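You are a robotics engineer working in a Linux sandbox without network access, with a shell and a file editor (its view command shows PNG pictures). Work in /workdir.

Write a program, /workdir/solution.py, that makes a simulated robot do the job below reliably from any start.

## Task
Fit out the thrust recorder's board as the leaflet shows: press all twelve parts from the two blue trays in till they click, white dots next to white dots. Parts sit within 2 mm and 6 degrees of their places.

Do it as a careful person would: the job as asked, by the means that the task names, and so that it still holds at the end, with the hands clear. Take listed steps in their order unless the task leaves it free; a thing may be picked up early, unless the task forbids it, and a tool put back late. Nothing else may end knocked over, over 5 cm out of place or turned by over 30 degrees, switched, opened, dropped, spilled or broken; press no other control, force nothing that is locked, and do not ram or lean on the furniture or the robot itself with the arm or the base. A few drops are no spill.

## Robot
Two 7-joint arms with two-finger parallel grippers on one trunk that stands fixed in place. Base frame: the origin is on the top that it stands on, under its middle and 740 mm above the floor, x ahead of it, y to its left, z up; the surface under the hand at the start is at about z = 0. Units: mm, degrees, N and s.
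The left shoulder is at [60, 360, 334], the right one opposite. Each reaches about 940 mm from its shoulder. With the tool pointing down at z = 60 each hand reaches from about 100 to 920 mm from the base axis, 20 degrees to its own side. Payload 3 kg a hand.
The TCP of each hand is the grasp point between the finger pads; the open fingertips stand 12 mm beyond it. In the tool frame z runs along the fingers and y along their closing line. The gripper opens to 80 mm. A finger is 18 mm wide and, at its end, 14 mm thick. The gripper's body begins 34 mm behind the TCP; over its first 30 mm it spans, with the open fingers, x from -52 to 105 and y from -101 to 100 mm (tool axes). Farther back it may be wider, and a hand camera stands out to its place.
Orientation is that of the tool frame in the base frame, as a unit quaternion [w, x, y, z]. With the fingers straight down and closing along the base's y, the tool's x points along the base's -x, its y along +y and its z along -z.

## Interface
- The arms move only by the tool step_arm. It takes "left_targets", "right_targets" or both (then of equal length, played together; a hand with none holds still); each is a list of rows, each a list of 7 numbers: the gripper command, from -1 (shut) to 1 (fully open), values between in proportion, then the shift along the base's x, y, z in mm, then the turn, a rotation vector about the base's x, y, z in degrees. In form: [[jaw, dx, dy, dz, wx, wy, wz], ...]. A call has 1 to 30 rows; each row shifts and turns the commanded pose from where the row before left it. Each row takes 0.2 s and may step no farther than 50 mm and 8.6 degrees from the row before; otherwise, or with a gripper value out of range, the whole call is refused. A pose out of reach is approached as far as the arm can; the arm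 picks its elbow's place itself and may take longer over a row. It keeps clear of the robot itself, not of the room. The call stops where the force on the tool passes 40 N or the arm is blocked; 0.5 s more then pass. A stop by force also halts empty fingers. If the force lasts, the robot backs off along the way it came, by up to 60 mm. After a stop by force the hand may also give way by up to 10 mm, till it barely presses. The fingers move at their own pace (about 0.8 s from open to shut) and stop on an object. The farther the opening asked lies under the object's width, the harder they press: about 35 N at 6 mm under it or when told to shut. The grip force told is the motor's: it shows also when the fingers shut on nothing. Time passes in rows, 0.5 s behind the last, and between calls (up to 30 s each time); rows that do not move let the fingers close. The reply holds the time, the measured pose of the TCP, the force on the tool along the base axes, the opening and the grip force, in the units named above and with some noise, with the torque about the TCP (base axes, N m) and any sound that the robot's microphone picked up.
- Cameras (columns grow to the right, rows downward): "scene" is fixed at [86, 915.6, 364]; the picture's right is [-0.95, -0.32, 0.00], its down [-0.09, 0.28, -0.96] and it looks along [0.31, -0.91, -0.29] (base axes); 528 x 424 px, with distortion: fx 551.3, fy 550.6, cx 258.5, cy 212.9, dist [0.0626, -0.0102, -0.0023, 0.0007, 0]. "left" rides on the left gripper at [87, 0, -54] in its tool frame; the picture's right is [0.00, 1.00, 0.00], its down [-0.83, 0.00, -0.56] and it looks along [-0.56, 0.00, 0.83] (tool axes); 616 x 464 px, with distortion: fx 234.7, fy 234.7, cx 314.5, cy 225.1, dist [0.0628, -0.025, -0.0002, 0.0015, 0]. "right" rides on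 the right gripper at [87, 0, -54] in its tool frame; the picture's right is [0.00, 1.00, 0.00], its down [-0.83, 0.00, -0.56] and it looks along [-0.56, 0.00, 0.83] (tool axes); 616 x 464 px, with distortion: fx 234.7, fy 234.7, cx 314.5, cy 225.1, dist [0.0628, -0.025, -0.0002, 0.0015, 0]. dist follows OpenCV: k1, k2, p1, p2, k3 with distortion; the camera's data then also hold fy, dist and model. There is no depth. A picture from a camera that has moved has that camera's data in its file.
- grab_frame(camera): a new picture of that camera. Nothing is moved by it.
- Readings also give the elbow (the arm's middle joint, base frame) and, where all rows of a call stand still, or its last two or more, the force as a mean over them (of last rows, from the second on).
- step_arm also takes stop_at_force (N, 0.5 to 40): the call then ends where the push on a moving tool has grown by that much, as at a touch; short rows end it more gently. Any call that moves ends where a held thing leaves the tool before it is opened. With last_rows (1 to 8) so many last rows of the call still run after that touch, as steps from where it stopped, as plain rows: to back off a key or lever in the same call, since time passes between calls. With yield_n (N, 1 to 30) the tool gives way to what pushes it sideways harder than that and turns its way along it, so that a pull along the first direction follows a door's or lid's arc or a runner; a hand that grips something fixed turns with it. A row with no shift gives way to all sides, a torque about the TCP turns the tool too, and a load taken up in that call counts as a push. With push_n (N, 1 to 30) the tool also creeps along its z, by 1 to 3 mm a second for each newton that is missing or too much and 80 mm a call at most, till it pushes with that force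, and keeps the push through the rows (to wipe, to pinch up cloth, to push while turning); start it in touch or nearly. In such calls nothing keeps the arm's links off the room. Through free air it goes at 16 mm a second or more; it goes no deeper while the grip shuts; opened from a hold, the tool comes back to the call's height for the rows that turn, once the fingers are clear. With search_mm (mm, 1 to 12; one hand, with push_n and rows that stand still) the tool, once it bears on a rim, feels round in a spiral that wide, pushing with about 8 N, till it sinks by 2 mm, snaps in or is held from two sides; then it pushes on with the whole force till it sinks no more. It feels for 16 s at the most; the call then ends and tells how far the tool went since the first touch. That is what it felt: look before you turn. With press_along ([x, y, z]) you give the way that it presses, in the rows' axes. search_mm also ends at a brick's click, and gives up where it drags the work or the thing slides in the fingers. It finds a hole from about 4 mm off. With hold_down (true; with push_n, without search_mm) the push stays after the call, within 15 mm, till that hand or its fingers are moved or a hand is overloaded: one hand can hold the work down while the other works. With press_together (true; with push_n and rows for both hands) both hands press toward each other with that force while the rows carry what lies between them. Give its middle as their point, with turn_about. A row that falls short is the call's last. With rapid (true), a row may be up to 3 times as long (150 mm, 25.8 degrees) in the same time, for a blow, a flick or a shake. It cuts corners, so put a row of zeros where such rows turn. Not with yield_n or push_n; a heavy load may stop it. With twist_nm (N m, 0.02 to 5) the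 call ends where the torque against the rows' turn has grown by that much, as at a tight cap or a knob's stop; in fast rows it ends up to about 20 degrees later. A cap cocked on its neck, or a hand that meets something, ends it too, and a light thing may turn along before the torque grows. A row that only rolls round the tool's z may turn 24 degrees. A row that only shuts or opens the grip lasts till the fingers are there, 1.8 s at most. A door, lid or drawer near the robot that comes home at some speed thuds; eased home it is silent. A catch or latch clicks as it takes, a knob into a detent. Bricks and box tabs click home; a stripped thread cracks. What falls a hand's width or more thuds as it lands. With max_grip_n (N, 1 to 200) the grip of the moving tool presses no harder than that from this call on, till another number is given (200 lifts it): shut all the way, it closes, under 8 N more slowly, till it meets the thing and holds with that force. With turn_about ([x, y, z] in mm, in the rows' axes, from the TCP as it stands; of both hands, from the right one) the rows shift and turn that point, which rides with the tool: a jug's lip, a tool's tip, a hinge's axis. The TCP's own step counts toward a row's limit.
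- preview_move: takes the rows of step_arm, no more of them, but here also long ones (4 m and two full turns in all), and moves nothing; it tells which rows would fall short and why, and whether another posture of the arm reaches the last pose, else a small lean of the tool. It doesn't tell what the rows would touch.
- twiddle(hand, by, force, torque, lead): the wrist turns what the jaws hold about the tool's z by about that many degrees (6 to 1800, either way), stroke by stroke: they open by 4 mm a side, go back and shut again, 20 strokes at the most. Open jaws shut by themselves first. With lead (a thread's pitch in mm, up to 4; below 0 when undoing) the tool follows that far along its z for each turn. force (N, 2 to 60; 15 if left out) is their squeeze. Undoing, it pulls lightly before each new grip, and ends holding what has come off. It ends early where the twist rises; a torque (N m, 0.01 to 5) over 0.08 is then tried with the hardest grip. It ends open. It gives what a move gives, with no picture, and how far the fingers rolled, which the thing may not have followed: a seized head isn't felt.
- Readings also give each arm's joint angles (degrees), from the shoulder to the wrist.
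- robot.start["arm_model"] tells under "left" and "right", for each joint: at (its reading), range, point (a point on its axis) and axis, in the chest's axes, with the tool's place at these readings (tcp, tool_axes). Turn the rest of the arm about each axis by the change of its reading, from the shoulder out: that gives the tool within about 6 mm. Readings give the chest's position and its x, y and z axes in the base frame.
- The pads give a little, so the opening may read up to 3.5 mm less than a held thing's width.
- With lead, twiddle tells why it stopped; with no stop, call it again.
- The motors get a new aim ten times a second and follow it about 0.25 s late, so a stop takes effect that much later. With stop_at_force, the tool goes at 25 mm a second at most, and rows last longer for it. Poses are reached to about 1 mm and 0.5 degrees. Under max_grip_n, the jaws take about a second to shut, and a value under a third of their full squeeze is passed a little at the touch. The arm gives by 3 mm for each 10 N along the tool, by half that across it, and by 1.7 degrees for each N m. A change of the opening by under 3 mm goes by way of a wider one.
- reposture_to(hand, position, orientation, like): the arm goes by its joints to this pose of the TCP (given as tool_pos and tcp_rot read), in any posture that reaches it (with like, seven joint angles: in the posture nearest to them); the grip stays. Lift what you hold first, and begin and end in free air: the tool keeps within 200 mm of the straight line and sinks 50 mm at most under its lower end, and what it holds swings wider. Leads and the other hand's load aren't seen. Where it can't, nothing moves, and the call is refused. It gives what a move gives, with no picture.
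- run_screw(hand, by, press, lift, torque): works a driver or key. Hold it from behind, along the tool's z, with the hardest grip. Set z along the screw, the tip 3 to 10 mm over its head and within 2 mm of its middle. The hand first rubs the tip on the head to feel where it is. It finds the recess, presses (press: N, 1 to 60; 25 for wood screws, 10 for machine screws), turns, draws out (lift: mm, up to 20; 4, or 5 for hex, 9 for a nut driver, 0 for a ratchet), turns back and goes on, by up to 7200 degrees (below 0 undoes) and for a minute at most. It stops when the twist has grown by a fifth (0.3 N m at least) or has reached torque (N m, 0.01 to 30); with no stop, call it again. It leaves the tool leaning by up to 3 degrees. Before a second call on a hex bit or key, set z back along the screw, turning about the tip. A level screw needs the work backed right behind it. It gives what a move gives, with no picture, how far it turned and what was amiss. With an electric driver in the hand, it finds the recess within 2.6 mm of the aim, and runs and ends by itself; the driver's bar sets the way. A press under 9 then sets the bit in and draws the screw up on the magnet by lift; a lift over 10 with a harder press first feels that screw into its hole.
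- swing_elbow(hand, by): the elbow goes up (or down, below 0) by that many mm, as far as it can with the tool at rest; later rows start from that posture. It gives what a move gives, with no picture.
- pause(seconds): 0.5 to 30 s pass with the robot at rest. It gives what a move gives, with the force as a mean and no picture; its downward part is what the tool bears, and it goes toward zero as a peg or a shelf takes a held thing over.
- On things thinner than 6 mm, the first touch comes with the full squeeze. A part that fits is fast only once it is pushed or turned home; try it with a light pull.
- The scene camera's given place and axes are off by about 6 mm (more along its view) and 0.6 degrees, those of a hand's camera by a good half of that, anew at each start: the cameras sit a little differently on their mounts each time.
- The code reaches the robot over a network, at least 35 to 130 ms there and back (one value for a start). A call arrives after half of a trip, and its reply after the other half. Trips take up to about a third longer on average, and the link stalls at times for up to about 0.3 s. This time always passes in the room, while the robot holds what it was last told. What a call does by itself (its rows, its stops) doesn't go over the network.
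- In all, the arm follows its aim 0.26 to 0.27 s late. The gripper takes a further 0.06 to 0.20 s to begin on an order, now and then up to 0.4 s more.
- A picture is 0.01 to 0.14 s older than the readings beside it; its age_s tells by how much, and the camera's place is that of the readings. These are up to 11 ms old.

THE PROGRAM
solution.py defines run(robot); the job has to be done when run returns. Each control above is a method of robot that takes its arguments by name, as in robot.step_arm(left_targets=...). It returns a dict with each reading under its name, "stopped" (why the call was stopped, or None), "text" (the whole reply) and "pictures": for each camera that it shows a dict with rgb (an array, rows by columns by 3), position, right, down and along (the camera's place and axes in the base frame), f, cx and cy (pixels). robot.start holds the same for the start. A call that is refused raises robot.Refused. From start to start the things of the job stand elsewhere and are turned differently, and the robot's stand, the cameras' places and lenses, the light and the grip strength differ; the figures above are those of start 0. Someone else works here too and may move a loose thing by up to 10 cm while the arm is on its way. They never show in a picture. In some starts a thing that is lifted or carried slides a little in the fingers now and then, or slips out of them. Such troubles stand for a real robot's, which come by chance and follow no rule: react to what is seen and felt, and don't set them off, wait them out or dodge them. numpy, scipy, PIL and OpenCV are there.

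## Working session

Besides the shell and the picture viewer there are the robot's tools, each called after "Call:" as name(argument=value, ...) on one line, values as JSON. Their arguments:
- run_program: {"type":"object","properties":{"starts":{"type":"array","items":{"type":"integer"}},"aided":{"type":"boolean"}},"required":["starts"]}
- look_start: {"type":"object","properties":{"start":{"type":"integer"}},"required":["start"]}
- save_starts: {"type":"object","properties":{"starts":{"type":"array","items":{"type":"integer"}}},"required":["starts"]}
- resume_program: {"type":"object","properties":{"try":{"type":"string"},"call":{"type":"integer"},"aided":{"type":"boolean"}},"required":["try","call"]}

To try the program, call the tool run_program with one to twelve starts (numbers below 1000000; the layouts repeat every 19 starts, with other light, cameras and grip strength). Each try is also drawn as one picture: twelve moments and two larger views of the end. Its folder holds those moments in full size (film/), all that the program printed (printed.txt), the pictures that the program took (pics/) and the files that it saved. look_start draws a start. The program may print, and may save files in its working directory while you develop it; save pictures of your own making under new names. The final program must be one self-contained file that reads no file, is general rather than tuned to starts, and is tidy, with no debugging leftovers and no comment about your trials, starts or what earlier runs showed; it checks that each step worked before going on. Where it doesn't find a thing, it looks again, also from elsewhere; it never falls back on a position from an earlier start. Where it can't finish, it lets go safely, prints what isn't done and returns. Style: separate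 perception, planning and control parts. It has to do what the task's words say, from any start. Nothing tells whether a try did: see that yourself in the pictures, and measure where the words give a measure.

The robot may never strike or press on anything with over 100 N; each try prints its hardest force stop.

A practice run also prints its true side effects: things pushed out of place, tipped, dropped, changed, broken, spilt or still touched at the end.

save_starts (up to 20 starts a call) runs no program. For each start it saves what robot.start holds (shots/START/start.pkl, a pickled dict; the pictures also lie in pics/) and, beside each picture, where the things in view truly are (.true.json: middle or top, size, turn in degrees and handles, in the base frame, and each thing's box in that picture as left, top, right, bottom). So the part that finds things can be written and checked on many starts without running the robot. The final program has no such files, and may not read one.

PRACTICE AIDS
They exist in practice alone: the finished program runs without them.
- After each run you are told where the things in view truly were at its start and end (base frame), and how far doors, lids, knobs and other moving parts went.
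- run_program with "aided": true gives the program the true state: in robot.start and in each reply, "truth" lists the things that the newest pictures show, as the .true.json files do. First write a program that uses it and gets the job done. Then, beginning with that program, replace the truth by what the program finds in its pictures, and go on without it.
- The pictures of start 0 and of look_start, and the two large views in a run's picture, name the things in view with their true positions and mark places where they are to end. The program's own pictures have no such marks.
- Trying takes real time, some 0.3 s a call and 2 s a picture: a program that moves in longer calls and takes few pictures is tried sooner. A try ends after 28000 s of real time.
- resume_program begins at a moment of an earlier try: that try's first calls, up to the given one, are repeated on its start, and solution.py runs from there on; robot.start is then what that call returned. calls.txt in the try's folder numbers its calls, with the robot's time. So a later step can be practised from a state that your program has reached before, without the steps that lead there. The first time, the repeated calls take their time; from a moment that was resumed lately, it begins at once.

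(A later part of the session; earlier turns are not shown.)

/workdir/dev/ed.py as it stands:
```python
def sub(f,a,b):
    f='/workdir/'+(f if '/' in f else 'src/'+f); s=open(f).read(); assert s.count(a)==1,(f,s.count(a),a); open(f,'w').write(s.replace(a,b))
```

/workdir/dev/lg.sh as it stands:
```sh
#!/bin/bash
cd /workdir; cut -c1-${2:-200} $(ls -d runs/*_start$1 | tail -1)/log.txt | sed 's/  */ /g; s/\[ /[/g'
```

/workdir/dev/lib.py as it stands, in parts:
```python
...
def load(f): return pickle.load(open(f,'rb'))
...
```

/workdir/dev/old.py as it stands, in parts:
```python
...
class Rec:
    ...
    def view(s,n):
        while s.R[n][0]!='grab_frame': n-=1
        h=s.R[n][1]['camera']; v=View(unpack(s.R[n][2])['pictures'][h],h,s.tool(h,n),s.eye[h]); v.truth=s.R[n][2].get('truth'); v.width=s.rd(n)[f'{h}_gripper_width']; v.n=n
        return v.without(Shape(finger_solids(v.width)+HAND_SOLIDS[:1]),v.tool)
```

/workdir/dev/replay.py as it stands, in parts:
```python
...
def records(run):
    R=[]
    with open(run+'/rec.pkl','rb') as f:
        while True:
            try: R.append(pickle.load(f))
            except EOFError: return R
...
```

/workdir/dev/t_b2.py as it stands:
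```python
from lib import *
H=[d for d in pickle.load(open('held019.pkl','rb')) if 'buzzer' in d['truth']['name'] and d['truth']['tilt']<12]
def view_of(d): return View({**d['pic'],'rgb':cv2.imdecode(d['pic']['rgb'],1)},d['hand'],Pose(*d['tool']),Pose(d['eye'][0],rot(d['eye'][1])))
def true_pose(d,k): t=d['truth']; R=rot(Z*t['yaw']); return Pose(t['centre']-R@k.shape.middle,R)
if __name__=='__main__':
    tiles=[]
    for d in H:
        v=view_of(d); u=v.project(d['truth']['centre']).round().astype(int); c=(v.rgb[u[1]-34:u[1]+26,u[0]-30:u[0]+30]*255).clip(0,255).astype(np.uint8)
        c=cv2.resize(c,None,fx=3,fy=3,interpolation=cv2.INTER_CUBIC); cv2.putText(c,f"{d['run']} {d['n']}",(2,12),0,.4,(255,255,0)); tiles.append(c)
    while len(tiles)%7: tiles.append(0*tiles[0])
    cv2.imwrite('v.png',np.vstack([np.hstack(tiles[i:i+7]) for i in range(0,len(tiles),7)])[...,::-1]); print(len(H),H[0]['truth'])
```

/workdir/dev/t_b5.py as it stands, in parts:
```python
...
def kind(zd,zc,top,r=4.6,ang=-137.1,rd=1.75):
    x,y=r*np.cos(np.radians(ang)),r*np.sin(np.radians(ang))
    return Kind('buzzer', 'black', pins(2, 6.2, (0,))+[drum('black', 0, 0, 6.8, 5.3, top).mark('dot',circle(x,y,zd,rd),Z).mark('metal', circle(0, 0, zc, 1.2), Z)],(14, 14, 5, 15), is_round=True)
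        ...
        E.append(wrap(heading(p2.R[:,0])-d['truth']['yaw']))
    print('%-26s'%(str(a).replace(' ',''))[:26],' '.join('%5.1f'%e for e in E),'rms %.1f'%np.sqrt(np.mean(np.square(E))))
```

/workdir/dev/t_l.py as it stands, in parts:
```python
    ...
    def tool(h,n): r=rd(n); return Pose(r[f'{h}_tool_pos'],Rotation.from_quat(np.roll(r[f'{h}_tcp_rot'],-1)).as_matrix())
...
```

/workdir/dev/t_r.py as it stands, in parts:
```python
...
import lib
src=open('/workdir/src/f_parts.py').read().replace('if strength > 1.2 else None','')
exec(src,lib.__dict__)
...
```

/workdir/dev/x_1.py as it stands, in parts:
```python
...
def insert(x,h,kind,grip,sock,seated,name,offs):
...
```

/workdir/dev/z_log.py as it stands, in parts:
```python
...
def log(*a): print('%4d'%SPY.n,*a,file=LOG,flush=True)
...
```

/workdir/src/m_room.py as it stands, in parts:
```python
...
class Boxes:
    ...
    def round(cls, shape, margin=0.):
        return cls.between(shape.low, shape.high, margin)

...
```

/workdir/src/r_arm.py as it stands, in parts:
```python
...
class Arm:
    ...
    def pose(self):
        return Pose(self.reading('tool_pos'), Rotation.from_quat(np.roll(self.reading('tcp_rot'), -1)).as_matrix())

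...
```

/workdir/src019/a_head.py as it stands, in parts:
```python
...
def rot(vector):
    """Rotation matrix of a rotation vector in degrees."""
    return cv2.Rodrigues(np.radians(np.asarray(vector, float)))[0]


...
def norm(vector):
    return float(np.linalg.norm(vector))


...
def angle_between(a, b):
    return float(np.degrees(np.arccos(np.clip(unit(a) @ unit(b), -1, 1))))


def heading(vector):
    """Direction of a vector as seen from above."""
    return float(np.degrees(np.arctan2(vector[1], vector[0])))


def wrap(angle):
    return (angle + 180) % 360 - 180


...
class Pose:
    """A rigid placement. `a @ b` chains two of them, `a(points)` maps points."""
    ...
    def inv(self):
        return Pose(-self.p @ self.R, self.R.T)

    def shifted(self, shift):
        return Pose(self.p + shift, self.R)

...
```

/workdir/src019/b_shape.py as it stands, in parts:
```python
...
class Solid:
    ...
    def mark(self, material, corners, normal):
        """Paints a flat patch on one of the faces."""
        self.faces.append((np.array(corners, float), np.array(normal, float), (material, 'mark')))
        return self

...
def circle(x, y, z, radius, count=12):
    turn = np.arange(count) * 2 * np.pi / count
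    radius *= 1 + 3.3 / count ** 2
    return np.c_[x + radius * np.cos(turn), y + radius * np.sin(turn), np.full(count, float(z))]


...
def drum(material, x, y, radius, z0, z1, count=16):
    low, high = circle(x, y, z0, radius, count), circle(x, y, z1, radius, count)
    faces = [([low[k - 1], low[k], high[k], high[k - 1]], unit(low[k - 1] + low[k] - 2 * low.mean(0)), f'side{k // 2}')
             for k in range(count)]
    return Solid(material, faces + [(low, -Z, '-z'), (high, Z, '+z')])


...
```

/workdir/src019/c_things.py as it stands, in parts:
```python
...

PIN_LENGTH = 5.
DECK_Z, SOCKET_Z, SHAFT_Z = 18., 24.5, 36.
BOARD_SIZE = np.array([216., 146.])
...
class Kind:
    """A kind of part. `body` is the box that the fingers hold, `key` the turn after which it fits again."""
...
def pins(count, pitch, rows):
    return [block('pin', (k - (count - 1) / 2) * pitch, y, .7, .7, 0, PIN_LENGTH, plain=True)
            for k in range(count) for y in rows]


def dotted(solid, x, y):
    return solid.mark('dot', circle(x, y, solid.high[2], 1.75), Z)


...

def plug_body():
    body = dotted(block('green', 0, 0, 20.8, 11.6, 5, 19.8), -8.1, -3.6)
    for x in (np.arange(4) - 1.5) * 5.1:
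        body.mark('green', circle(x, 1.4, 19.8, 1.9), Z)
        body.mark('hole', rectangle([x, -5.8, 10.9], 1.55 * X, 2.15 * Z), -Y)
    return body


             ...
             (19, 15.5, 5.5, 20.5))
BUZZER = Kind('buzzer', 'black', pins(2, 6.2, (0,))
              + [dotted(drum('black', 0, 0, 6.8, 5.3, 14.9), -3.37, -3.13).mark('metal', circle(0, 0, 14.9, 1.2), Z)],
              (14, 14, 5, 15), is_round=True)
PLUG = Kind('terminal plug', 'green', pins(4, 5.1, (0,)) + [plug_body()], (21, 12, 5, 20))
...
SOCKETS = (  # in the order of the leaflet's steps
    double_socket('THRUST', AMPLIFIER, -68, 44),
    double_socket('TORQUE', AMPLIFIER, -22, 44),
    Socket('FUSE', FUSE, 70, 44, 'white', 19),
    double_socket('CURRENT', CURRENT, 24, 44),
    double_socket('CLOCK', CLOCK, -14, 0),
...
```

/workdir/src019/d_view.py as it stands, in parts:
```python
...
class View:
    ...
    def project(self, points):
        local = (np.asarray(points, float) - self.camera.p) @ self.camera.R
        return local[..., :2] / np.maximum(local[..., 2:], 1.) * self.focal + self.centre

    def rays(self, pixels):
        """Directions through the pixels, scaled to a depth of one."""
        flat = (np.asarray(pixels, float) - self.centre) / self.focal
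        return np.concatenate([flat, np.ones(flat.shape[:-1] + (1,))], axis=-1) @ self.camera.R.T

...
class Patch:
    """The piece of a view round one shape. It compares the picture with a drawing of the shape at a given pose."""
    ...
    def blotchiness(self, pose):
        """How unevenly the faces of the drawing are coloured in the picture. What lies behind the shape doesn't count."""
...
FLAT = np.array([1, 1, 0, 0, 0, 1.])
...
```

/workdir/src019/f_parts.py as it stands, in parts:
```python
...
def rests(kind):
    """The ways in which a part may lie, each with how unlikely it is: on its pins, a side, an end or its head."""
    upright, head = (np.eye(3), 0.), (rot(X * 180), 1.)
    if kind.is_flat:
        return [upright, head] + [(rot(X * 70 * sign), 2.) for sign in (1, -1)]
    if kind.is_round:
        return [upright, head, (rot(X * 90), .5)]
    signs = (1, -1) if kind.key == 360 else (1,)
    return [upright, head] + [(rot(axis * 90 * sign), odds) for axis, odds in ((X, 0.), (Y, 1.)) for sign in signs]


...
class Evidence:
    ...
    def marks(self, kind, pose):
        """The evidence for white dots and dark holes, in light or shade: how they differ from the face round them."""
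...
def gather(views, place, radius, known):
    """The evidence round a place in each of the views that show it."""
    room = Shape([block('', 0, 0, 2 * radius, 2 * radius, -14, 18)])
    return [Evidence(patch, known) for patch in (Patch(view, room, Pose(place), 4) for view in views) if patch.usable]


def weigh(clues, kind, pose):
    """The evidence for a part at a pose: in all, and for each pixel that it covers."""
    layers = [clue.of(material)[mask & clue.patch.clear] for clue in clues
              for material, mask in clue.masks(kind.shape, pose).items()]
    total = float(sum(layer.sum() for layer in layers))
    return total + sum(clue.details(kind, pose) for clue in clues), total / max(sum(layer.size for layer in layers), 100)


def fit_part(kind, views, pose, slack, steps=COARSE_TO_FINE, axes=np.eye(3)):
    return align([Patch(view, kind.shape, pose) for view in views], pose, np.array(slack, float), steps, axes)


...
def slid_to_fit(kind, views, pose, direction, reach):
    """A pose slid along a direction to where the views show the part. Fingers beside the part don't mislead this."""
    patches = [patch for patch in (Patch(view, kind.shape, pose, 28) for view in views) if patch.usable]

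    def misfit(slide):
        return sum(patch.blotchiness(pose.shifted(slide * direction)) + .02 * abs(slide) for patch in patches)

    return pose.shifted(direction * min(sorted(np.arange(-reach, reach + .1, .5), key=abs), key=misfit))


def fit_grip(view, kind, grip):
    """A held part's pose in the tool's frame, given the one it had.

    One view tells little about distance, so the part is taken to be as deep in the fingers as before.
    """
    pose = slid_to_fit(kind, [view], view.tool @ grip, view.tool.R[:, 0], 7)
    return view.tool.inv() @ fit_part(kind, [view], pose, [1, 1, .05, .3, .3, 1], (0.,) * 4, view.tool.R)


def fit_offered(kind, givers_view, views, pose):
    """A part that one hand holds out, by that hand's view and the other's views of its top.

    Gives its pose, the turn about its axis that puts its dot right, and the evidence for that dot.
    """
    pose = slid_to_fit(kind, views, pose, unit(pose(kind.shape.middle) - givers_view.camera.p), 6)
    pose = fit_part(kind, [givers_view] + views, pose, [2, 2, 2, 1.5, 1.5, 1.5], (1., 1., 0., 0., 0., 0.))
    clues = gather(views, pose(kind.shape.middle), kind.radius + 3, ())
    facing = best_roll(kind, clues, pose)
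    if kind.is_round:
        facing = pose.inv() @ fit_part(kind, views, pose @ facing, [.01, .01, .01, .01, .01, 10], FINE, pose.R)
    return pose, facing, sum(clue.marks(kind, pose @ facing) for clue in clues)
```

```bash
cd /workdir/dev; export OMP_NUM_THREADS=1; cat > t_b6.py <<'EOF'
from t_b2 import *
H=[d for d in H if d['truth']['tilt']<5 and not(d['run']=='60' and d['n']>1120)]
V=[view_of(d) for d in H]
POSES=[]
for d,v in zip(H,V):
    P=true_pose(d,BUZZER); g=v.tool.inv()@P; g.p[1]=0 if abs(g.R[2,2])>.95 else g.p[1]
    p=v.tool@fit_grip(v,BUZZER,g); POSES.append(Pose(p.p,P.R))
def est(v,pose,dz,rin,soft=1.):
    u=v.project(pose([0,0,15])).round().astype(int)
    px=np.stack(np.meshgrid(np.arange(-22,23),np.arange(-22,23)),-1).reshape(-1,2)+u
    eye=pose.inv()(v.camera.p)
    def on(px,z): r=v.rays(px)@pose.R; return (eye+r*((z-eye[2])/r[:,2:]))[:,:2]
    keep=np.linalg.norm(on(px,15),axis=1)<rin; px=px[keep]; I=v.rgb[px[:,1],px[:,0]].min(1)
    o=np.array([(a,b) for a in np.linspace(-2,2,7) for b in np.linspace(-2,2,7)])*soft; w=np.exp(-.5*(o**2).sum(1)/soft**2); w/=w.sum()
    sub=(px[:,None]+o).reshape(-1,2); A=on(sub,15.); B=on(sub,15+dz); base=np.c_[np.ones(len(px)),on(px,15)]
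    def disc(Q,c,r): return np.clip((r-np.linalg.norm(Q-c,axis=1))/.5+.5,0,1).reshape(len(px),-1)@w
    def res(x):
        M=np.c_[base,disc(A,x[:2],1.2),disc(B,x[:2]+(rot(Z*x[2])@[-3.37,-3.13,0])[:2],1.75)]
        return np.r_[M@np.linalg.lstsq(M,I,rcond=None)[0]-I,x[:2]*.02]
    return least_squares(res,[0,0,0],x_scale=[1,1,10],diff_step=None).x
print(' '*16,' '.join('%5.0f'%heading(v.tool.R.T@(true_pose(d,BUZZER).R@[-3.37,-3.13,0])) for d,v in zip(H,V)))
for a in [(0,5.5),(.2,5.5),(.35,5.5),(.5,5.5),(.35,5.),(.35,6.),(.35,5.5,.8),(.35,5.5,1.3)]:
    E=[est(v,p,*a)[2] for v,p in zip(V,POSES)]
    print('%-16s'%(str(a).replace(' ','')),' '.join('%5.1f'%e for e in E),'rms %.1f'%np.sqrt(np.mean(np.square(E))))
EOF
python3 t_b6.py
```

```text
                  -102  -101   137  -149  -148  -147    56  -131   137   138    31  -120  -121    92   167   -99   -86
(0,5.5)            2.8   4.6  -2.5   1.7   2.0  -1.4  -0.4   5.9  -6.0  -4.6   0.8   5.1   5.2  -1.8   0.6   2.1   0.9 rms 3.4
(0.2,5.5)         -0.6   1.4  -0.8   0.5   0.8  -2.8   2.2   3.7  -4.1  -2.7   2.1   2.7   2.9   2.0   1.3   1.7  -2.9 rms 2.3
(0.35,5.5)        -3.1  -1.0   0.3  -0.6  -0.4  -4.0   4.1   2.1  -2.8  -1.5   3.1   0.9   1.2   5.0   1.8   1.4  -5.5 rms 2.8
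(0.5,5.5)         -5.8  -3.5   1.7  -1.7  -1.4  -5.1   5.9   0.2  -1.1  -0.4   4.2  -1.2  -0.8   7.9   2.4   1.1  -8.3 rms 4.0
(0.35,5.0)        -2.6  -1.1   0.1  -0.8   0.4  -5.8   4.1   2.5  -3.5  -2.5   2.6   1.7   2.3   5.9   2.9   1.6  -5.5 rms 3.2
(0.35,6.0)        -3.0  -0.2   0.2  -0.1  -0.4  -4.1   4.0   2.6  -2.1  -1.4   3.3   0.1   0.0   3.6   2.0   1.3  -5.4 rms 2.6
(0.35,5.5,0.8)    -3.2  -1.1   0.5  -0.8  -0.4  -4.0   4.2   1.3  -2.3  -1.1   3.2   0.2   0.8   5.5   1.6   1.2  -5.2 rms 2.7
(0.35,5.5,1.3)    -3.5  -0.7   0.1   0.1  -0.0  -3.9   4.5   3.3  -3.5  -2.5   2.8   1.2   1.5   2.3   1.9   1.8  -6.1 rms 2.9
```

```bash
cd /workdir; for s in 57 58 59 60 62 64 65 66 68 70 74 75; do dev/lg.sh $s 250 | awk -v s=$s '/=====/{lab=$3; ho=0; st=0} /fit_offered/{ho=1} /passed its limit/{st=1} /fit_grip/{g=$0; sub(/.*TRUE/,"",g)} / press /{ if (ho || $3=="False") print s,lab,$1,(ho?"HO":"  "),(st?"STOP":""),$3,$4,g}'; done
```

```text
57 FUSE 296 HO  True h-0.6  d[-0.5 0.6 -0.4] dyaw -0 tilt 0 
57 MOTOR 745 HO  True h1.8  d[0.8 -0.2 -1.9] dyaw 1 tilt 1 
57 POWER 813 HO  True h1.6  d[1.3 -0.3 -1.4] dyaw -1 tilt 2 
58 CURRENT 405     False h3.5  d[-2.1 -0.5 0.5] dyaw -0 tilt 1 
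58 BUZZER 1037 HO  True h0.5  d[-0. -0.4 -0.8] dyaw 4 tilt 1 
58 MOTOR 1171 HO  True h0.4  d[0.6 -0.1 -0.5] dyaw 1 tilt 1 
58 POWER 1252 HO  True h1.1  d[1.6 0. -1.8] dyaw 0 tilt 0 
58 MENU 1288     False h8.7  d[-2. -0.1 0.4] dyaw -4 tilt 0 
59 RELAY 1001     False h6.1  d[2. 0.3 -2.8] dyaw -0 tilt 1 
59 RELAY 1014     False h7.2  d[2.1 -0.6 -2.9] dyaw -1 tilt 1 
59 MOTOR 1525 HO  True h1.3  d[0.9 0.1 -0.8] dyaw 0 tilt 1 
59 POWER 1601 HO  True h0.9  d[0.6 -0.4 -1.2] dyaw -0 tilt 2 
60 FUSE 600 HO  True h-0.0  d[0.9 0.3 -1.3] dyaw -180 tilt 1 
60 BUZZER 868     False h4.2  d[-0.7 -0.1 -0. ] dyaw 29 tilt 0 
60 BUZZER 885     False h3.5  d[-1. 0.4 -0.5] dyaw 29 tilt 0 
60 BUZZER 1128 HO  False h-1.9  d[2.3 -0.1 -2.3] dyaw 3 tilt 1 
60 BUZZER 1155 HO  False h-2.8  d[9.5 -1. 0.3] dyaw 7 tilt 4 
60 BUZZER 1182 HO STOP False h-3.9  d[9.7 -0.5 -0.3] dyaw 8 tilt 4 
60 BUZZER 1285    STOP False h1.1  d[-2. -0.1 -2.6] dyaw 18 tilt 17 
60 BUZZER 1340    STOP False h0.1  d[0.9 -0.5 -1.4] dyaw 18 tilt 6 
60 MOTOR 1477 HO  True h1.1  d[1.4 0.4 -1. ] dyaw -1 tilt 1 
60 POWER 1548 HO  True h2.4  d[1.9 0.2 -2.3] dyaw 0 tilt 1 
62 FUSE 494 HO  True h-0.4  d[0.5 -0.4 -0.6] dyaw -0 tilt 0 
62 MOTOR 1126 HO  True h1.6  d[1.7 -0.3 -1.9] dyaw 0 tilt 0 
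62 POWER 1201 HO  True h1.7  d[1.5 0.6 -1.3] dyaw 0 tilt 1 
64 MOTOR 800 HO  True h2.3  d[1.8 -1. -2.4] dyaw -1 tilt 1 
64 POWER 921 HO  True h2.1  d[2.2 -0.2 -2. ] dyaw 0 tilt 1 
65 FUSE 452 HO  True h-0.2  d[0. -0.3 -0.6] dyaw -1 tilt 1 
65 MOTOR 901 HO  True h1.8  d[1.8 -0.2 -2.1] dyaw -1 tilt 2 
65 POWER 1028 HO  True h1.5  d[1. -0.1 -0.5] dyaw 1 tilt 1 
66 FUSE 349 HO  True h0.1  d[-0. 0.4 -0.4] dyaw 0 tilt 0 
68 FUSE 420 HO  True h-1.1  d[-0. 0.3 -0.3] dyaw 0 tilt 1 
68 BUZZER 796     False h-2.4  d[-0.3 0.9 -0.4] dyaw -71 tilt 10 
68 BUZZER 828     False h-7.5  d[-8.9 0.7 4.8] dyaw -63 tilt 32 
68 BUZZER 957 HO  True h1.9  d[2.8 0. -3.7] dyaw -6 tilt 2 
68 MOTOR 1180 HO  False h1.5  d[2.6 -0.5 -2.9] dyaw -0 tilt 2 
68 MOTOR 1200 HO  True h1.6  d[1.9 -0.1 -1.7] dyaw -0 tilt 1 
68 POWER 1271 HO  True h2.2  d[2. 0.1 -1.5] dyaw 1 tilt 2 
70 MOTOR 725 HO  False h2.5  d[4. 0. -3.1] dyaw -0 tilt 1 
70 MOTOR 747 HO  False h2.5  d[3.1 0.5 -3. ] dyaw -1 tilt 1 
70 MOTOR 978 HO  True h1.0  d[1. 0.4 -1.3] dyaw -0 tilt 1 
70 POWER 1055 HO  True h1.2  d[1. 0.2 -1.5] dyaw 0 tilt 1 
74 MOTOR 884 HO  True h0.8  d[0.7 0. -1.1] dyaw 1 tilt 1 
75 CLOCK 555 HO  True h1.6  d[1.7 0.1 -1.4] dyaw -0 tilt 2 
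75 CPU 610     False h1.1  d[3. -0. -3.1] dyaw 0 tilt 0 
75 MOTOR 1190 HO  True h1.0  d[0.4 0.1 -1.3] dyaw 1 tilt 0 
75 POWER 1411 HO  True h0.5  d[0.8 -0.5 -1.2] dyaw 0 tilt 1 
```

```bash
cd /workdir/dev; export OMP_NUM_THREADS=1; cat > t_ho.py <<'EOF'
from replay import *
import re
np.set_printoptions(precision=1,suppress=True,linewidth=220)
def pose(r,h): return Pose(r[h+'_tool_pos'],Rotation.from_quat(np.roll(r[h+'_tcp_rot'],-1)).as_matrix())
vec=lambda l:[np.array(x.split(),float) for x in re.findall(r'\[([^\]]*)\]',l)]
for run in sorted(glob.glob(f'/workdir/runs/{sys.argv[1]}_*')):
    R=records(run); L=open(run+'/log.txt').read().split('\n')
    for i,l in enumerate(L):
        w=l.split()
        if len(w)>2 and w[1]=='=====': label=w[2]
        if len(w)>2 and w[1]=='fit_offered' and 'TRUE' in l:
            n=int(w[0]); h=R[n][1]['camera']; k=n
            while R[k][0]!='step_arm': k-=1
            p=pose(R[k][2],h); a=vec(l); giver=[x for x in L[:i] if 'fit_grip' in x][-1]
            e=[x for x in L[i:i+8] if 'ease_in' in x]; g=[x for x in L[i:i+14] if 'fit_grip' in x and 'TRUE' in x]; pr=[x for x in L[i:i+24] if ' press ' in x]
            if not(e and g and pr): continue
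            print(run[-2:],label[:5].ljust(5),h[0],'giver err',vec(giver)[-1],'moved',a[0][:3]@p.R,'err',a[-1]@p.R,'off',vec(e[0])[0],'then',vec(g[0])[-1],pr[0].split()[3])
EOF
python3 t_ho.py 019
```

```text
Traceback (most recent call last):
  File "/workdir/dev/t_ho.py", line 17, in <module>
    print(run[-2:],label[:5].ljust(5),h[0],'giver err',vec(giver)[-1],'moved',a[0][:3]@p.R,'err',a[-1]@p.R,'off',vec(e[0])[0],'then',vec(g[0])[-1],pr[0].split()[3])
                                                       ~~~^^^^^^^
  File "/workdir/dev/t_ho.py", line 5, in <lambda>
    vec=lambda l:[np.array(x.split(),float) for x in re.findall(r'\[([^\]]*)\]',l)]
                  ~~~~~~~~^^^^^^^^^^^^^^^^^
ValueError: could not convert string to float: '0,'
```

```bash
cd /workdir/dev; export OMP_NUM_THREADS=1; sed -i "s/np.array(x.split(),float)/np.array(x.replace(',',' ').split(),float)/" t_ho.py; python3 t_ho.py 019 | sed 's/  */ /g; s/\[ /[/g'
```

```text
57 FUSE r giver err [0.1 -0.2 -0.8] moved [0.9 -0.1 -0.5] err [-0.2 0.1 -0.4] off [1.2 0.1 0.4] then [-0.5 0.6 -0.4] h-0.6
57 MOTOR l giver err [-0.9 0. -0. ] moved [0.3 0.4 0. ] err [1.1 0.5 -1.6] off [-0.4 0.3 0.3] then [0.8 -0.2 -1.9] h1.8
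57 POWER r giver err [-0.4 0.2 -0.2] moved [0.5 -0. -0.6] err [0.3 -0.2 -1.1] off [0.1 -0.6 -0. ] then [1.3 -0.3 -1.4] h1.6
58 BUZZE l giver err [-1.8 0. 0.8] moved [-0.8 -0.2 1.3] err [0.1 -0.2 -0.6] off [-0. -0.4 -0.3] then [-0. -0.4 -0.8] h0.5
58 MOTOR l giver err [-1.5 -0.6 -0. ] moved [-0.2 -0. 0.5] err [-0.1 -0.3 -1. ] off [-0.4 0.1 0.2] then [0.6 -0.1 -0.5] h0.4
58 POWER l giver err [-0.5 -0.1 -0.2] moved [0.1 -0.1 -0. ] err [0.1 -0.3 -0.6] off [0.5 -0.8 1. ] then [1.6 0. -1.8] h1.1
59 MOTOR l giver err [-0.9 -0.2 0. ] moved [0. 0.1 0. ] err [0.2 0.3 -0.9] off [0.1 -0.7 0.3] then [0.9 0.1 -0.8] h1.3
59 POWER r giver err [-0.6 0.5 0.3] moved [0.1 -0. -0.1] err [0.3 -0.5 -0.6] off [-0.6 0.3 0.8] then [0.6 -0.4 -1.2] h0.9
60 FUSE l giver err [-1.4 0.2 -0.5] moved [0.5 -0.2 0.5] err [-0.3 -0.4 -0.9] off [-0. 1.4 0.4] then [0.9 0.3 -1.3] h-0.0
60 BUZZE l giver err [-0.6 -0.1 -0.7] moved [0.9 -0.2 -0.9] err [1. 0. -2.3] off [-1.3 0.4 0.6] then [2.3 -0.1 -2.3] h-1.9
60 MOTOR r giver err [-1.6 0.3 -0.2] moved [0.3 0.1 -0. ] err [0.2 -0.2 -1.6] off [-0.4 -1.1 -0.2] then [1.4 0.4 -1. ] h1.1
60 POWER l giver err [-0.4 0.5 -1.3] moved [1.3 0.3 -1.9] err [0.8 -0.1 -3. ] off [-0.3 0. 0.9] then [1.9 0.2 -2.3] h2.4
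62 FUSE l giver err [0. -0. -0.5] moved [1.1 -0.1 -0.4] err [0.3 -0.1 -0.4] off [0.1 -0. 0.5] then [0.5 -0.4 -0.6] h-0.4
62 MOTOR l giver err [-1.4 -0. -0. ] moved [0.8 0.3 -0.9] err [0.7 0.5 -2.4] off [-0.3 -0.3 -0.4] then [1.7 -0.3 -1.9] h1.6
62 POWER l giver err [-1.4 -0.2 0.2] moved [0.4 0. -0.4] err [0.6 0.3 -1.8] off [-1.1 -0.8 -0.2] then [1.5 0.6 -1.3] h1.7
64 MOTOR r giver err [-0.4 -0. -0.1] moved [1.1 -0.1 -1.5] err [-0.3 -0.2 -1.9] off [0.3 -0.8 0.2] then [1.8 -1. -2.4] h2.3
64 POWER l giver err [-1.1 0.3 -0.7] moved [0.5 0.3 -0.3] err [0.6 0.2 -2.2] off [0. 0.6 0.5] then [2.2 -0.2 -2. ] h2.1
65 FUSE r giver err [0. -0.2 -0.6] moved [0.8 -0.1 -0.3] err [-0.1 0.1 -0.3] off [-1.2 -0.2 0.4] then [0. -0.3 -0.6] h-0.2
65 MOTOR r giver err [-0.8 -0.3 0. ] moved [0.2 -0.1 -0.4] err [0.3 0.2 -1.1] off [1. -0.3 0.5] then [1.8 -0.2 -2.1] h1.8
65 POWER l giver err [-0.9 -0.1 0.3] moved [0.5 0. -0.2] err [0.7 0.1 -1.1] off [-1.3 -0. -0.4] then [1. -0.1 -0.5] h1.5
66 FUSE l giver err [-0.7 -0.2 0.4] moved [0.6 -0.1 0. ] err [-0.1 0.2 -0. ] off [0.2 0.6 0.2] then [-0. 0.4 -0.4] h0.1
68 FUSE l giver err [-0. 0.1 -0.9] moved [0.7 0.2 -0.1] err [-0.6 0. -0.1] off [0.3 -0.4 0.5] then [-0. 0.3 -0.3] h-1.1
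68 BUZZE l giver err [-2.4 -0.4 0.6] moved [0.5 -0.4 -1.3] err [0.5 0.3 -3.1] off [-0.2 -0.3 -0.2] then [3. 0.3 -3.4] h1.9
68 MOTOR r giver err [-1. -0.3 -0.1] moved [-0.1 -0.3 -0.1] err [-0.1 0.1 -1.1] off [-1.1 1.1 -0.1] then [3.3 0.2 -3.3] h1.5
68 POWER l giver err [-0.3 -0.1 -0.4] moved [1.1 0.1 -1.3] err [0.6 0.1 -1.6] off [-0.3 -0.8 -0. ] then [2. 0.1 -1.5] h2.2
70 MOTOR l giver err [-1.1 -0.2 -0.2] moved [1.8 0.2 -2. ] err [1.5 0.4 -3.2] off [-0.1 -0.5 -0.5] then [4. 0. -3.1] h2.5
70 MOTOR l giver err [-1.1 -0.3 0.3] moved [0.2 0.1 -0.1] err [0.3 0.4 -1.2] off [-0.8 -0.7 1. ] then [1. 0.4 -1.3] h1.0
70 POWER l giver err [-1.7 -0.4 0.1] moved [0. 0. 0.] err [0.2 -0.5 -1.8] off [1.2 -0.4 -0.3] then [1. 0.2 -1.5] h1.2
74 MOTOR l giver err [-0.9 -0.1 -0.1] moved [0.1 -0.1 0.1] err [0.2 -0.2 -0.7] off [-1.4 0.6 -0.4] then [0.7 0. -1.1] h0.8
75 CLOCK r giver err [-0.4 -0.2 0.2] moved [-0.5 -0.5 -0.1] err [0.6 0.4 -0.2] off [0.7 -0.7 -0.1] then [1.7 0.1 -1.4] h1.6
75 MOTOR r giver err [-0.1 -0.2 -0.2] moved [0.1 0.1 0.1] err [-0.1 0.3 -1.6] off [1.3 0.1 1.4] then [0.4 0.1 -1.3] h1.0
75 POWER r giver err [-0.7 -0.4 -0.6] moved [0.1 -0. -0.6] err [-0.3 0.3 -1.3] off [0. 0.7 0.6] then [0.8 -0.5 -1.2] h0.5
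```

```bash
cd /workdir; for r in runs/01[5-9]_*; do awk -v s=${r:5} '/=====/{lab=$3; ho=0; st=0; n=0} /fit_offered/{ho=1} / pick /{n=0; ho=0; st=0; t=$0; sub(/ in part.*/,"",t); sub(/.* /,"",t)} /passed its limit/{st=1} / press /{st=1} /fit_grip/{n++; g=$0; gsub(/\[ */,"[",g); gsub(/  */," ",g); sub(/.*fit_grip \[/,"",g); split(g,a," "); e=$0; sub(/.*TRUE/,"",e); if (!ho && !st && (a[1]>1.2 || a[1]<-1.6) && e ~ /tilt [0-9] /) print s,lab,$1,n,t,"dx",a[1],e}' $r/log.txt; done; echo; for r in runs/019_*; do awk '/=====/{lab=$3; ho=0; st=0} /fit_offered/{ho=1} / pick /{ho=0; st=0} /passed its limit/{st=1} / press /{st=1} /fit_grip/{e=$0; if (!ho && !st && e ~ /TRUE.*tilt [0-3] /) {sub(/.*TRUE d\[ */,"",e); split(e,a," "); g=$0; sub(/.*fit_grip \[ */,"",g); split(g,b," "); print lab,a[1],a[3]+0,b[1]}}' $r/log.txt; done | python3 -c "
import sys,collections,numpy as np
D=collections.defaultdict(list)
for l in sys.stdin:
    w=l.split(); D[w[0]].append([float(x.strip(']')) for x in w[1:]])
for k,v in D.items(): v=np.array(v); print(k,len(v),'xerr,zerr,dx median',np.median(v,0).round(1),'sd',v.std(0).round(1))"
```

```text
015_start1 CPU 467 1 t0 dx 1.7  d[-0.7 -1.8 -0.7] dyaw -0 tilt 1 
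015_start1 RELAY 591 1 t12 dx 1.5  d[-1.5 -0.5 -0.7] dyaw -0 tilt 1 
015_start2 THRUST 116 1 t12 dx 2.3  d[-1.2 -0.5  0. ] dyaw -0 tilt 1 
015_start2 CURRENT 396 1 t0 dx 2.1  d[-0.5 -0.1 -0.1] dyaw 0 tilt 0 
015_start7 CURRENT 305 1 t0 dx -2.4  d[ 0.8 -1.2  0.3] dyaw -0 tilt 1 
015_start7 CLOCK 474 1 t0 dx -2.  d[ 0.   1.  -0.4] dyaw -1 tilt 1 
015_start7 CPU 512 1 t0 dx -2.9  d[-2.4 -0.7  0.1] dyaw 0 tilt 1 
015_start7 CPU 515 2 t0 dx -2.2  d[-4.8 -0.8  0.2] dyaw 1 tilt 1 
015_start7 MENU 1631 1 t0 dx -1.7  d[-0.1  2.1 -0.7] dyaw 153 tilt 1 
015_start8 THRUST 116 1 t0 dx -2.4  d[ 2.2  0.9 -0.5] dyaw 1 tilt 0 
015_start8 TORQUE 158 1 t0 dx -3.8  d[ 2.   0.  -0.4] dyaw 0 tilt 1 
015_start8 CPU 436 1 t0 dx -4.2  d[ 1.9 -0.1  0.2] dyaw -0 tilt 0 
015_start9 THRUST 127 1 t0 dx -2.5  d[1.5 0.7 0.5] dyaw -0 tilt 1 
015_start9 FUSE 217 1 t12 dx -3.6  d[2.  0.6 0.1] dyaw -179 tilt 3 
017_start39 TORQUE 181 1 t0 dx 1.6  d[ 2.   0.1 -2.5] dyaw -1 tilt 1 
017_start39 CURRENT 261 1 t0 dx 1.4  d[ 0.6  0.3 -1.3] dyaw 0 tilt 1 
017_start39 MENU 1117 1 t0 dx -2.1  d[-2.5  0.4  0.9] dyaw -8 tilt 1 
017_start46 MENU 999 1 t0 dx -2.2  d[-2.5  0.3  0.2] dyaw 179 tilt 0 
017_start49 CPU 604 1 t0 dx 2.2  d[ 2.5 -0.5 -2.3] dyaw 0 tilt 1 
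017_start51 FUSE 216 1 t0 dx -2.7  d[-2.7  0.4 -0.1] dyaw -0 tilt 1 
017_start51 FUSE 222 2 t0 dx 2.2  d[-0.2  0.2 -0.3] dyaw 0 tilt 0 
017_start51 DISPLAY 595 1 t0 dx -3.1  d[-2.1  0.6 -0.4] dyaw -0 tilt 1 
017_start54 TORQUE 186 1 t0 dx 4.  d[ 4.1 -0.5 -3.5] dyaw -0 tilt 0 
017_start54 MENU 1503 1 t0 dx -2.3  d[-2.4  0.6  0.2] dyaw -14 tilt 0 
017_start56 FUSE 264 1 t0 dx -1.7  d[-1.6  0.6 -0.2] dyaw 0 tilt 1 
017_start56 FUSE 276 3 t0 dx 3.2  d[ 7.4  0.9 -2.8] dyaw 1 tilt 0 
019_start57 MENU 841 1 t0 dx -1.9  d[-2.1  0.3  0.3] dyaw -32 tilt 1 
019_start58 CURRENT 385 1 t0 dx -4.2  d[-3.9  0.5  0.4] dyaw 0 tilt 0 
019_start58 CURRENT 388 2 t0 dx 2.6  d[-2.1 -0.5  0.5] dyaw -0 tilt 1 
019_start58 MENU 1274 1 t0 dx -1.8  d[-2.  -0.1  0.4] dyaw -4 tilt 0 
019_start59 RELAY 991 1 t0 dx 2.8  d[ 2.1 -0.5 -2.9] dyaw -0 tilt 1 
019_start62 CURRENT 759 1 t0 dx -2.1  d[-2.3 -0.5  0.5] dyaw -0 tilt 0 
019_start62 MENU 1228 1 t0 dx -2.1  d[-2.2  0.2  0.3] dyaw 109 tilt 0 
019_start65 MENU 1067 1 t0 dx -2.1  d[-2.3 -0.1  0.4] dyaw -173 tilt 0 
019_start68 MENU 1589 1 t0 dx -2.2  d[-1.9  0.7  1.1] dyaw -80 tilt 1 
019_start70 MENU 1093 1 t0 dx -2.5  d[-1.6  0.1  0. ] dyaw -83 tilt 0 
019_start74 CURRENT 359 1 t12 dx -3.4  d[ 0.1 -0.2 -0.5] dyaw 1 tilt 0 
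019_start75 CPU 596 1 t0 dx 2.8  d[ 3.  -0.  -3.1] dyaw 0 tilt 0 
019_start75 DISPLAY 926 1 t0 dx 6.1  d[ 4.  -0.5 -3.6] dyaw 0 tilt 0 

THRUST 16 xerr,zerr,dx median [-0.3 -0.1 -0.4] sd [0.5 0.3 0.2]
TORQUE 14 xerr,zerr,dx median [-0.2 -0.2 -0.3] sd [0.3 0.3 0.3]
CURRENT 16 xerr,zerr,dx median [-0.6 -0.2 -0.6] sd [1.1 0.4 1.5]
CLOCK 16 xerr,zerr,dx median [-0.6 -0.1 -0.4] sd [0.5 0.4 0.4]
CPU 14 xerr,zerr,dx median [-0.5 -0.4 -0.5] sd [1.  0.8 0.9]
RELAY 15 xerr,zerr,dx median [ 0.1 -0.4  0. ] sd [0.9 1.  0.8]
BUZZER 10 xerr,zerr,dx median [-0.7  0.  -0.5] sd [0.5 0.4 0.4]
DISPLAY 13 xerr,zerr,dx median [-0.5 -0.4 -0.3] sd [1.3 1.  1.8]
MENU 12 xerr,zerr,dx median [-1.6  0.3 -1.6] sd [0.7 0.5 0.7]
FUSE 6 xerr,zerr,dx median [-0.4  0.1 -0.3] sd [0.6 0.3 0.3]awk: fatal: cannot open file `runs/016_start11/log.txt' for reading: No such file or directory
```

```bash
cd /workdir/dev; export OMP_NUM_THREADS=1; cat > /tmp/e2.py <<'EOF'
import sys; sys.path.insert(0,'/workdir/dev')
from ed import sub
s=open('/workdir/src/f_parts.py').read()
a=s.index('def fit_grip('); b=s.index('def fit_offered(')
s=s[:a]+'''def spun_to_fit(kind, view, pose):
    """A round part's pose, turned toward where a view shows its dot. Seen aslant, the dot tells most on the near side."""
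    clues = gather([view], pose(kind.shape.middle), kind.radius + 3, ())
    evidence, spin = max((sum(clue.marks(kind, pose @ Pose(R=rot(Z * spin))) for clue in clues) - abs(spin), spin)
                         for spin in range(-48, 49, 8))
    if evidence < 150:
        return pose
    found = fit_part(kind, [view], pose @ Pose(R=rot(Z * spin)), [.5, .5, .05, .1, .1, 15], (0.,) * 6, pose.R)
    spin = heading(pose.R.T @ found.R[:, 0])
    doubt = 1.8 + min(2, angle_between(kind.dot, pose.inv()(view.camera.p) * FLAT[:3]) / 45)
    return pose @ Pose(R=rot(Z * spin * (1 if abs(spin) > 2 * doubt else 4 / (4 + doubt ** 2))))


def fit_grip(view, kind, grip, side, is_sideways):
    """A held part's pose in the tool's frame, given the one it had and the side that it is held from.

    One view tells little about distance, so the part is taken to have slid only up or down, or else only sideways.
    """
    pose = view.tool @ grip
    up, line = pose.R @ side, view.tool.R[:, 1]
    axes = np.array([np.cross(line, up), line, up]).T
    way, slack = (axes[:, 0], [1, 1, .1]) if is_sideways else (up, [.1, 1, 1])
    pose = fit_part(kind, [view], slid_to_fit(kind, [view], pose, way, 6), slack + [.3, .3, 1], (0.,) * 4, axes)
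    return view.tool.inv() @ (spun_to_fit(kind, view, pose) if kind is BUZZER and side[2] > .7 else pose)


'''+s[b:]
open('/workdir/src/f_parts.py','w').write(s)
sub('c_things.py','''def dotted(solid, x, y):
    return solid.mark('dot', circle(x, y, solid.high[2], 1.75), Z)''','''def dotted(solid, x, y, rise=0.):
    return solid.mark('dot', circle(x, y, solid.high[2] + rise, 1.75), Z)''')
sub('c_things.py','''BUZZER = Kind('buzzer', 'black', pins(2, 6.2, (0,))
              + [dotted(drum('black', 0, 0, 6.8, 5.3, 14.9), -3.37, -3.13).mark('metal', circle(0, 0, 14.9, 1.2), Z)],
              (14, 14, 5, 15), is_round=True)''','''BUZZER = Kind('buzzer', 'black', pins(2, 6.2, (0,)) + [buzzer_body()], (14, 14, 5, 15), is_round=True)''')
sub('c_things.py','''def plug_body():''','''def buzzer_body():
    return dotted(drum('black', 0, 0, 6.8, 5.3, 14.9), *BUZZER_DOT[:2], .45).mark('metal', circle(0, 0, 15, 1.2), Z)


def plug_body():''')
sub('c_things.py','''PIN_LENGTH = 5.
''','''PIN_LENGTH, BUZZER_DOT = 5., np.array([-3.37, -3.13, 0])
''')
sub('f_parts.py','angle_between(kind.dot,','angle_between(BUZZER_DOT,')
sub('f_parts.py','''    if kind.is_round:
        return [upright, head, (rot(X * 90), .5)]''','''    if kind.is_round:
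        return [upright, head, (rot(X * 90), .5)] + [(rot(X * 37 * sign), 1.) for sign in (1, -1) if kind is BUZZER]''')
EOF
python3 /tmp/e2.py; cat lib.py | head -20; ./mk.sh; cat > t_b7.py <<'EOF'
from t_b2 import *
A=[d for d in pickle.load(open('held019.pkl','rb')) if d['truth']['tilt']<4]
import collections
D=collections.defaultdict(list)
for d in A:
    K=[s.kind for s in SOCKETS if s.label==d['label']][0]
    v=view_of(d); P=true_pose(d,K); g=v.tool.inv()@P
    if abs(g.R[2,2])<.95: continue
    g.p[1]=0
    row=[]
    for dz in (0,3,-3):
        r=v.tool@fit_grip(v,K,v.tool.inv()@(v.tool@g).shifted(dz*Z),Z,False)
        row+=[(r.p-P.p)@v.tool.R[:,0],(r.p-P.p)[2]]
    row.append(wrap(heading(r.R[:,0])-d['truth']['yaw']))
    D[K.name].append(row)
    if max(abs(np.array(row[:6])))>2 or K is BUZZER: print(d['run'],d['n'],K.name,np.round(row,1))
for k,v in D.items(): v=np.array(v); print(k,len(v),np.median(v,0).round(1),v.std(0).round(1))
EOF
python3 t_b7.py
```

```text
import glob,pickle,os,sys,time,json
for _f in sorted(glob.glob('/workdir/src/[a-y]_*.py')): exec(compile(open(_f).read(),_f,'exec'))
np.set_printoptions(precision=2,suppress=True,linewidth=170)
def load(f): return pickle.load(open(f,'rb'))
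def tile(ims,cols,out='/workdir/dev/v.png'):
    h=max(i.shape[0] for i in ims); w=max(i.shape[1] for i in ims)
    ims=[cv2.copyMakeBorder(i,0,h-i.shape[0],0,w-i.shape[1],0) for i in ims]
    while len(ims)%cols: ims.append(ims[0]*0)
    cv2.imwrite(out,np.vstack([np.hstack(ims[i:i+cols]) for i in range(0,len(ims),cols)]))
def overlay(patch,pose,px=220,text='',lines=True):
    im=np.clip(patch.image[...,::-1]*255,0,255).astype(np.uint8)
    im=cv2.resize(im,None,fx=4,fy=4,interpolation=cv2.INTER_CUBIC)
    if lines and pose is not None:
        c=patch.draw(pose,4); e=(c!=np.roll(c,1,0))|(c!=np.roll(c,1,1)); im[e]=(255,0,255)
    s=px/max(im.shape[:2]); im=np.ascontiguousarray(cv2.resize(im,None,fx=s,fy=s,interpolation=cv2.INTER_AREA)[::-1,::-1])
    cv2.putText(im,text,(2,11),0,.38,(255,255,255),1); return im
def mounts(run): return {h:(Pose(m[0],m[1]),Pose(m[2],m[3])) for h,m in load(f'{run}/mounts.pkl').items()}
def getview(f,mount=None):
    d=load(f); h=d['hand']
    v=View(d['pic'],mount or mounts(os.path.dirname(f))[h][0]); v.tool=v.told@Pose(*d['eye']).inv(); v.truth=d['truth']; v.hand=h; v.width=d['width']
2625 solution.py
57 582 buzzer [-0.   0.3 -0.   0.3 -0.   0.3 -0.7]
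58 1022 buzzer [-0.   0.8 -0.   0.8 -0.   0.8  1. ]
59 1156 buzzer [ 0.   1.4  0.   1.4 -0.  -8.5  0.1]
60 852 buzzer [ 0.   0.5  0.   0.5 -0.  -7.9  1. ]
60 873 buzzer [-0.   1.2 -0.   1.2  0.  -7.4  0.7]
60 893 buzzer [-0.   0.9 -0.   0.9  0.  -7.9  0.5]
60 988 buzzer [ 0.   0.1  0.   0.1  0.1 -9.2  0.1]
60 1106 buzzer [ 0.   0.6  0.   0.6 -0.1 -8.3  0.4]
60 1133 buzzer [ 0.   0.3  0.   0.3  0.  -8.2 -0.1]
62 1003 buzzer [ 0.   0.5  0.   0.5  0.  -8.9  0.2]
64 631 buzzer [ 0.  -0.2  0.  -0.2  0.  -0.2 -1.1]
65 690 buzzer [-0.   0.  -0.   0.  -0.   0.  -0.2]
68 944 buzzer [-0.   0.7 -0.   0.7 -0.  -8.5  0.2]
68 947 buzzer [-0.   1.2 -0.   1.2 -0.  -8.   0. ]
70 596 buzzer [-0.   1.1 -0.   1.1 -0.   1.1 -1.9]
74 712 buzzer [ 0.   0.7  0.   0.7  0.   0.7 -1.1]
75 745 buzzer [-0.  -0.  -0.  -0.  -0.  -0.   0.6]
amplifier 27 [0.  0.3 0.  0.3 0.  0.3 0. ] [0.1 0.4 0.1 0.4 0.1 0.4 0.2]
fuse 11 [-0.   0.5 -0.   0.5 -0.   0.5  0. ] [0.  0.3 0.  0.3 0.  0.3 0.5]
current module 15 [-0.   0.6 -0.   0.6 -0.   0.6 -0.2] [0.  0.5 0.  0.5 0.  0.5 0.2]
clock module 13 [-0.   0.7 -0.   0.7 -0.   0.7 -0. ] [0.  0.4 0.  0.4 0.  0.4 0.2]
processor 14 [-0.   0.7 -0.   0.7 -0.   0.7 -0.2] [0.1 0.4 0.1 0.4 0.1 0.4 0.3]
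relay 17 [-0.   0.6  0.   0.7 -0.   0.6 -0.2] [0.  0.4 0.  0.4 0.  0.4 0.3]
buzzer 17 [-0.   0.6 -0.   0.6 -0.  -7.9  0.1] [0.  0.5 0.  0.5 0.  4.3 0.8]
display 12 [-0.   0.5  0.   0.6 -0.   0.5 -0.2] [0.  0.4 0.  0.4 0.  0.4 0.1]
terminal plug 27 [-0.   0.5  0.   0.5 -0.   0.5 -0. ] [0.  0.4 0.  0.4 0.  0.4 0.2]
knob 13 [-0.   0.9 -0.   0.9 -0.   0.9  0.2] [0.1 0.5 0.1 0.5 0.1 0.5 0.6]
```

```bash
cd /workdir/dev; export OMP_NUM_THREADS=1; cat > /tmp/e3.py <<'EOF'
import sys; sys.path.insert(0,'/workdir/dev')
from ed import sub
sub('f_parts.py','''    patches = [patch for patch in (Patch(view, kind.shape, pose, 28) for view in views) if patch.usable]

    def misfit(slide):
        return sum(patch.blotchiness(pose.shifted(slide * direction)) + .02 * abs(slide) for patch in patches)
''','''    patches = [patch for patch in (Patch(view, kind.shape, pose, 28) for view in views) if patch.usable]
    clues = gather(views, pose(kind.shape.middle), kind.radius + reach, ()) if kind is BUZZER else []

    def misfit(slide):
        slid = pose.shifted(slide * direction)
        return (sum(patch.blotchiness(slid) + .02 * abs(slide) for patch in patches)
                - .1 * sum(weigh([clue], kind, slid)[1] for clue in clues))
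''')
EOF
python3 /tmp/e3.py; sed -i 's/if abs(g.R\[2,2\])<.95: continue/if abs(g.R[2,2])<.95 or K is not BUZZER: continue/' t_b7.py; python3 t_b7.py
```

```text
57 582 buzzer [-0.   0.3 -0.   0.3 -0.   0.3 -0.7]
58 1022 buzzer [-0.   0.8 -0.   0.8 -0.   0.8  1. ]
59 1156 buzzer [ 0.   1.4  0.   1.4  0.   1.4 -1.5]
60 852 buzzer [0.  0.5 0.  0.5 0.  0.5 0.2]
60 873 buzzer [-0.   1.2 -0.   1.2 -0.   1.2  0.5]
60 893 buzzer [-0.   0.9 -0.   0.9 -0.   0.9  1.4]
60 988 buzzer [ 0.   0.1  0.   0.1  0.1 -9.2  0.1]
60 1106 buzzer [0.  0.6 0.  0.6 0.  0.6 0.2]
60 1133 buzzer [ 0.   0.3  0.   0.3  0.  -8.2 -0.1]
62 1003 buzzer [ 0.   0.5  0.   0.5  0.   0.5 -0.8]
64 631 buzzer [ 0.  -0.2  0.  -0.2  0.  -0.2 -1.2]
65 690 buzzer [-0.   0.  -0.   0.  -0.   0.  -0.2]
68 944 buzzer [-0.   0.7 -0.   0.7 -0.   0.7  1.6]
68 947 buzzer [-0.   1.2 -0.   1.2 -0.   1.2  1.5]
70 596 buzzer [-0.   1.1 -0.   1.1 -0.   1.1 -1.9]
74 712 buzzer [ 0.   0.7  0.   0.7  0.   0.7 -1.1]
75 745 buzzer [-0.  -0.  -0.  -0.  -0.  -0.   0.6]
buzzer 17 [-0.   0.6 -0.   0.6 -0.   0.6  0.1] [0.  0.5 0.  0.5 0.  3.1 1. ]
```

```bash
cd /workdir/dev; export OMP_NUM_THREADS=1; cat > t_b8.py <<'EOF'
from t_b2 import *
K=BUZZER
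for d in H:
    if (d['run'],d['n']) in (('60',988),('60',1133),('62',1003)):
        v=view_of(d); P=true_pose(d,K); g=v.tool.inv()@P; g.p[1]=0; P=v.tool@g
        pa=Patch(v,K.shape,P,28); cl=gather([v],P(K.shape.middle),K.radius+9,())
        S=np.arange(-10,7,1.)
        print(d['n']); print(np.array([pa.blotchiness(P.shifted(s*Z)) for s in S])); print(np.array([weigh(cl,K,P.shifted(s*Z))[1] for s in S]).round(1))
EOF
python3 t_b8.py
```

```text
988
[0.78 0.59 1.27 1.92 2.3  2.5  2.57 2.46 2.14 1.63 1.34 1.67 2.28 2.43 2.66 2.59 2.42]
[0.  0.6 1.2 1.8 2.4 3.  3.5 4.2 4.8 5.5 5.8 5.7 5.1 4.5 4.  3.6 3. ]
1133
[1.44 0.82 0.86 1.57 2.13 2.53 2.72 2.72 2.56 2.14 1.63 1.38 1.63 2.04 2.21 2.21 2.05]
[-0.8 -0.3  0.3  1.   1.6  2.2  2.9  3.5  4.2  4.9  5.3  5.2  4.7  4.   3.3  2.6  1.8]
1003
[1.16 1.13 1.59 2.23 2.66 2.97 2.99 2.84 2.54 2.11 1.64 1.18 1.52 2.08 2.49 2.64 2.51]
[-0.7 -0.1  0.6  1.2  1.9  2.5  3.1  3.8  4.4  5.   5.5  5.3  4.8  4.2  3.5  2.8  2.2]
```

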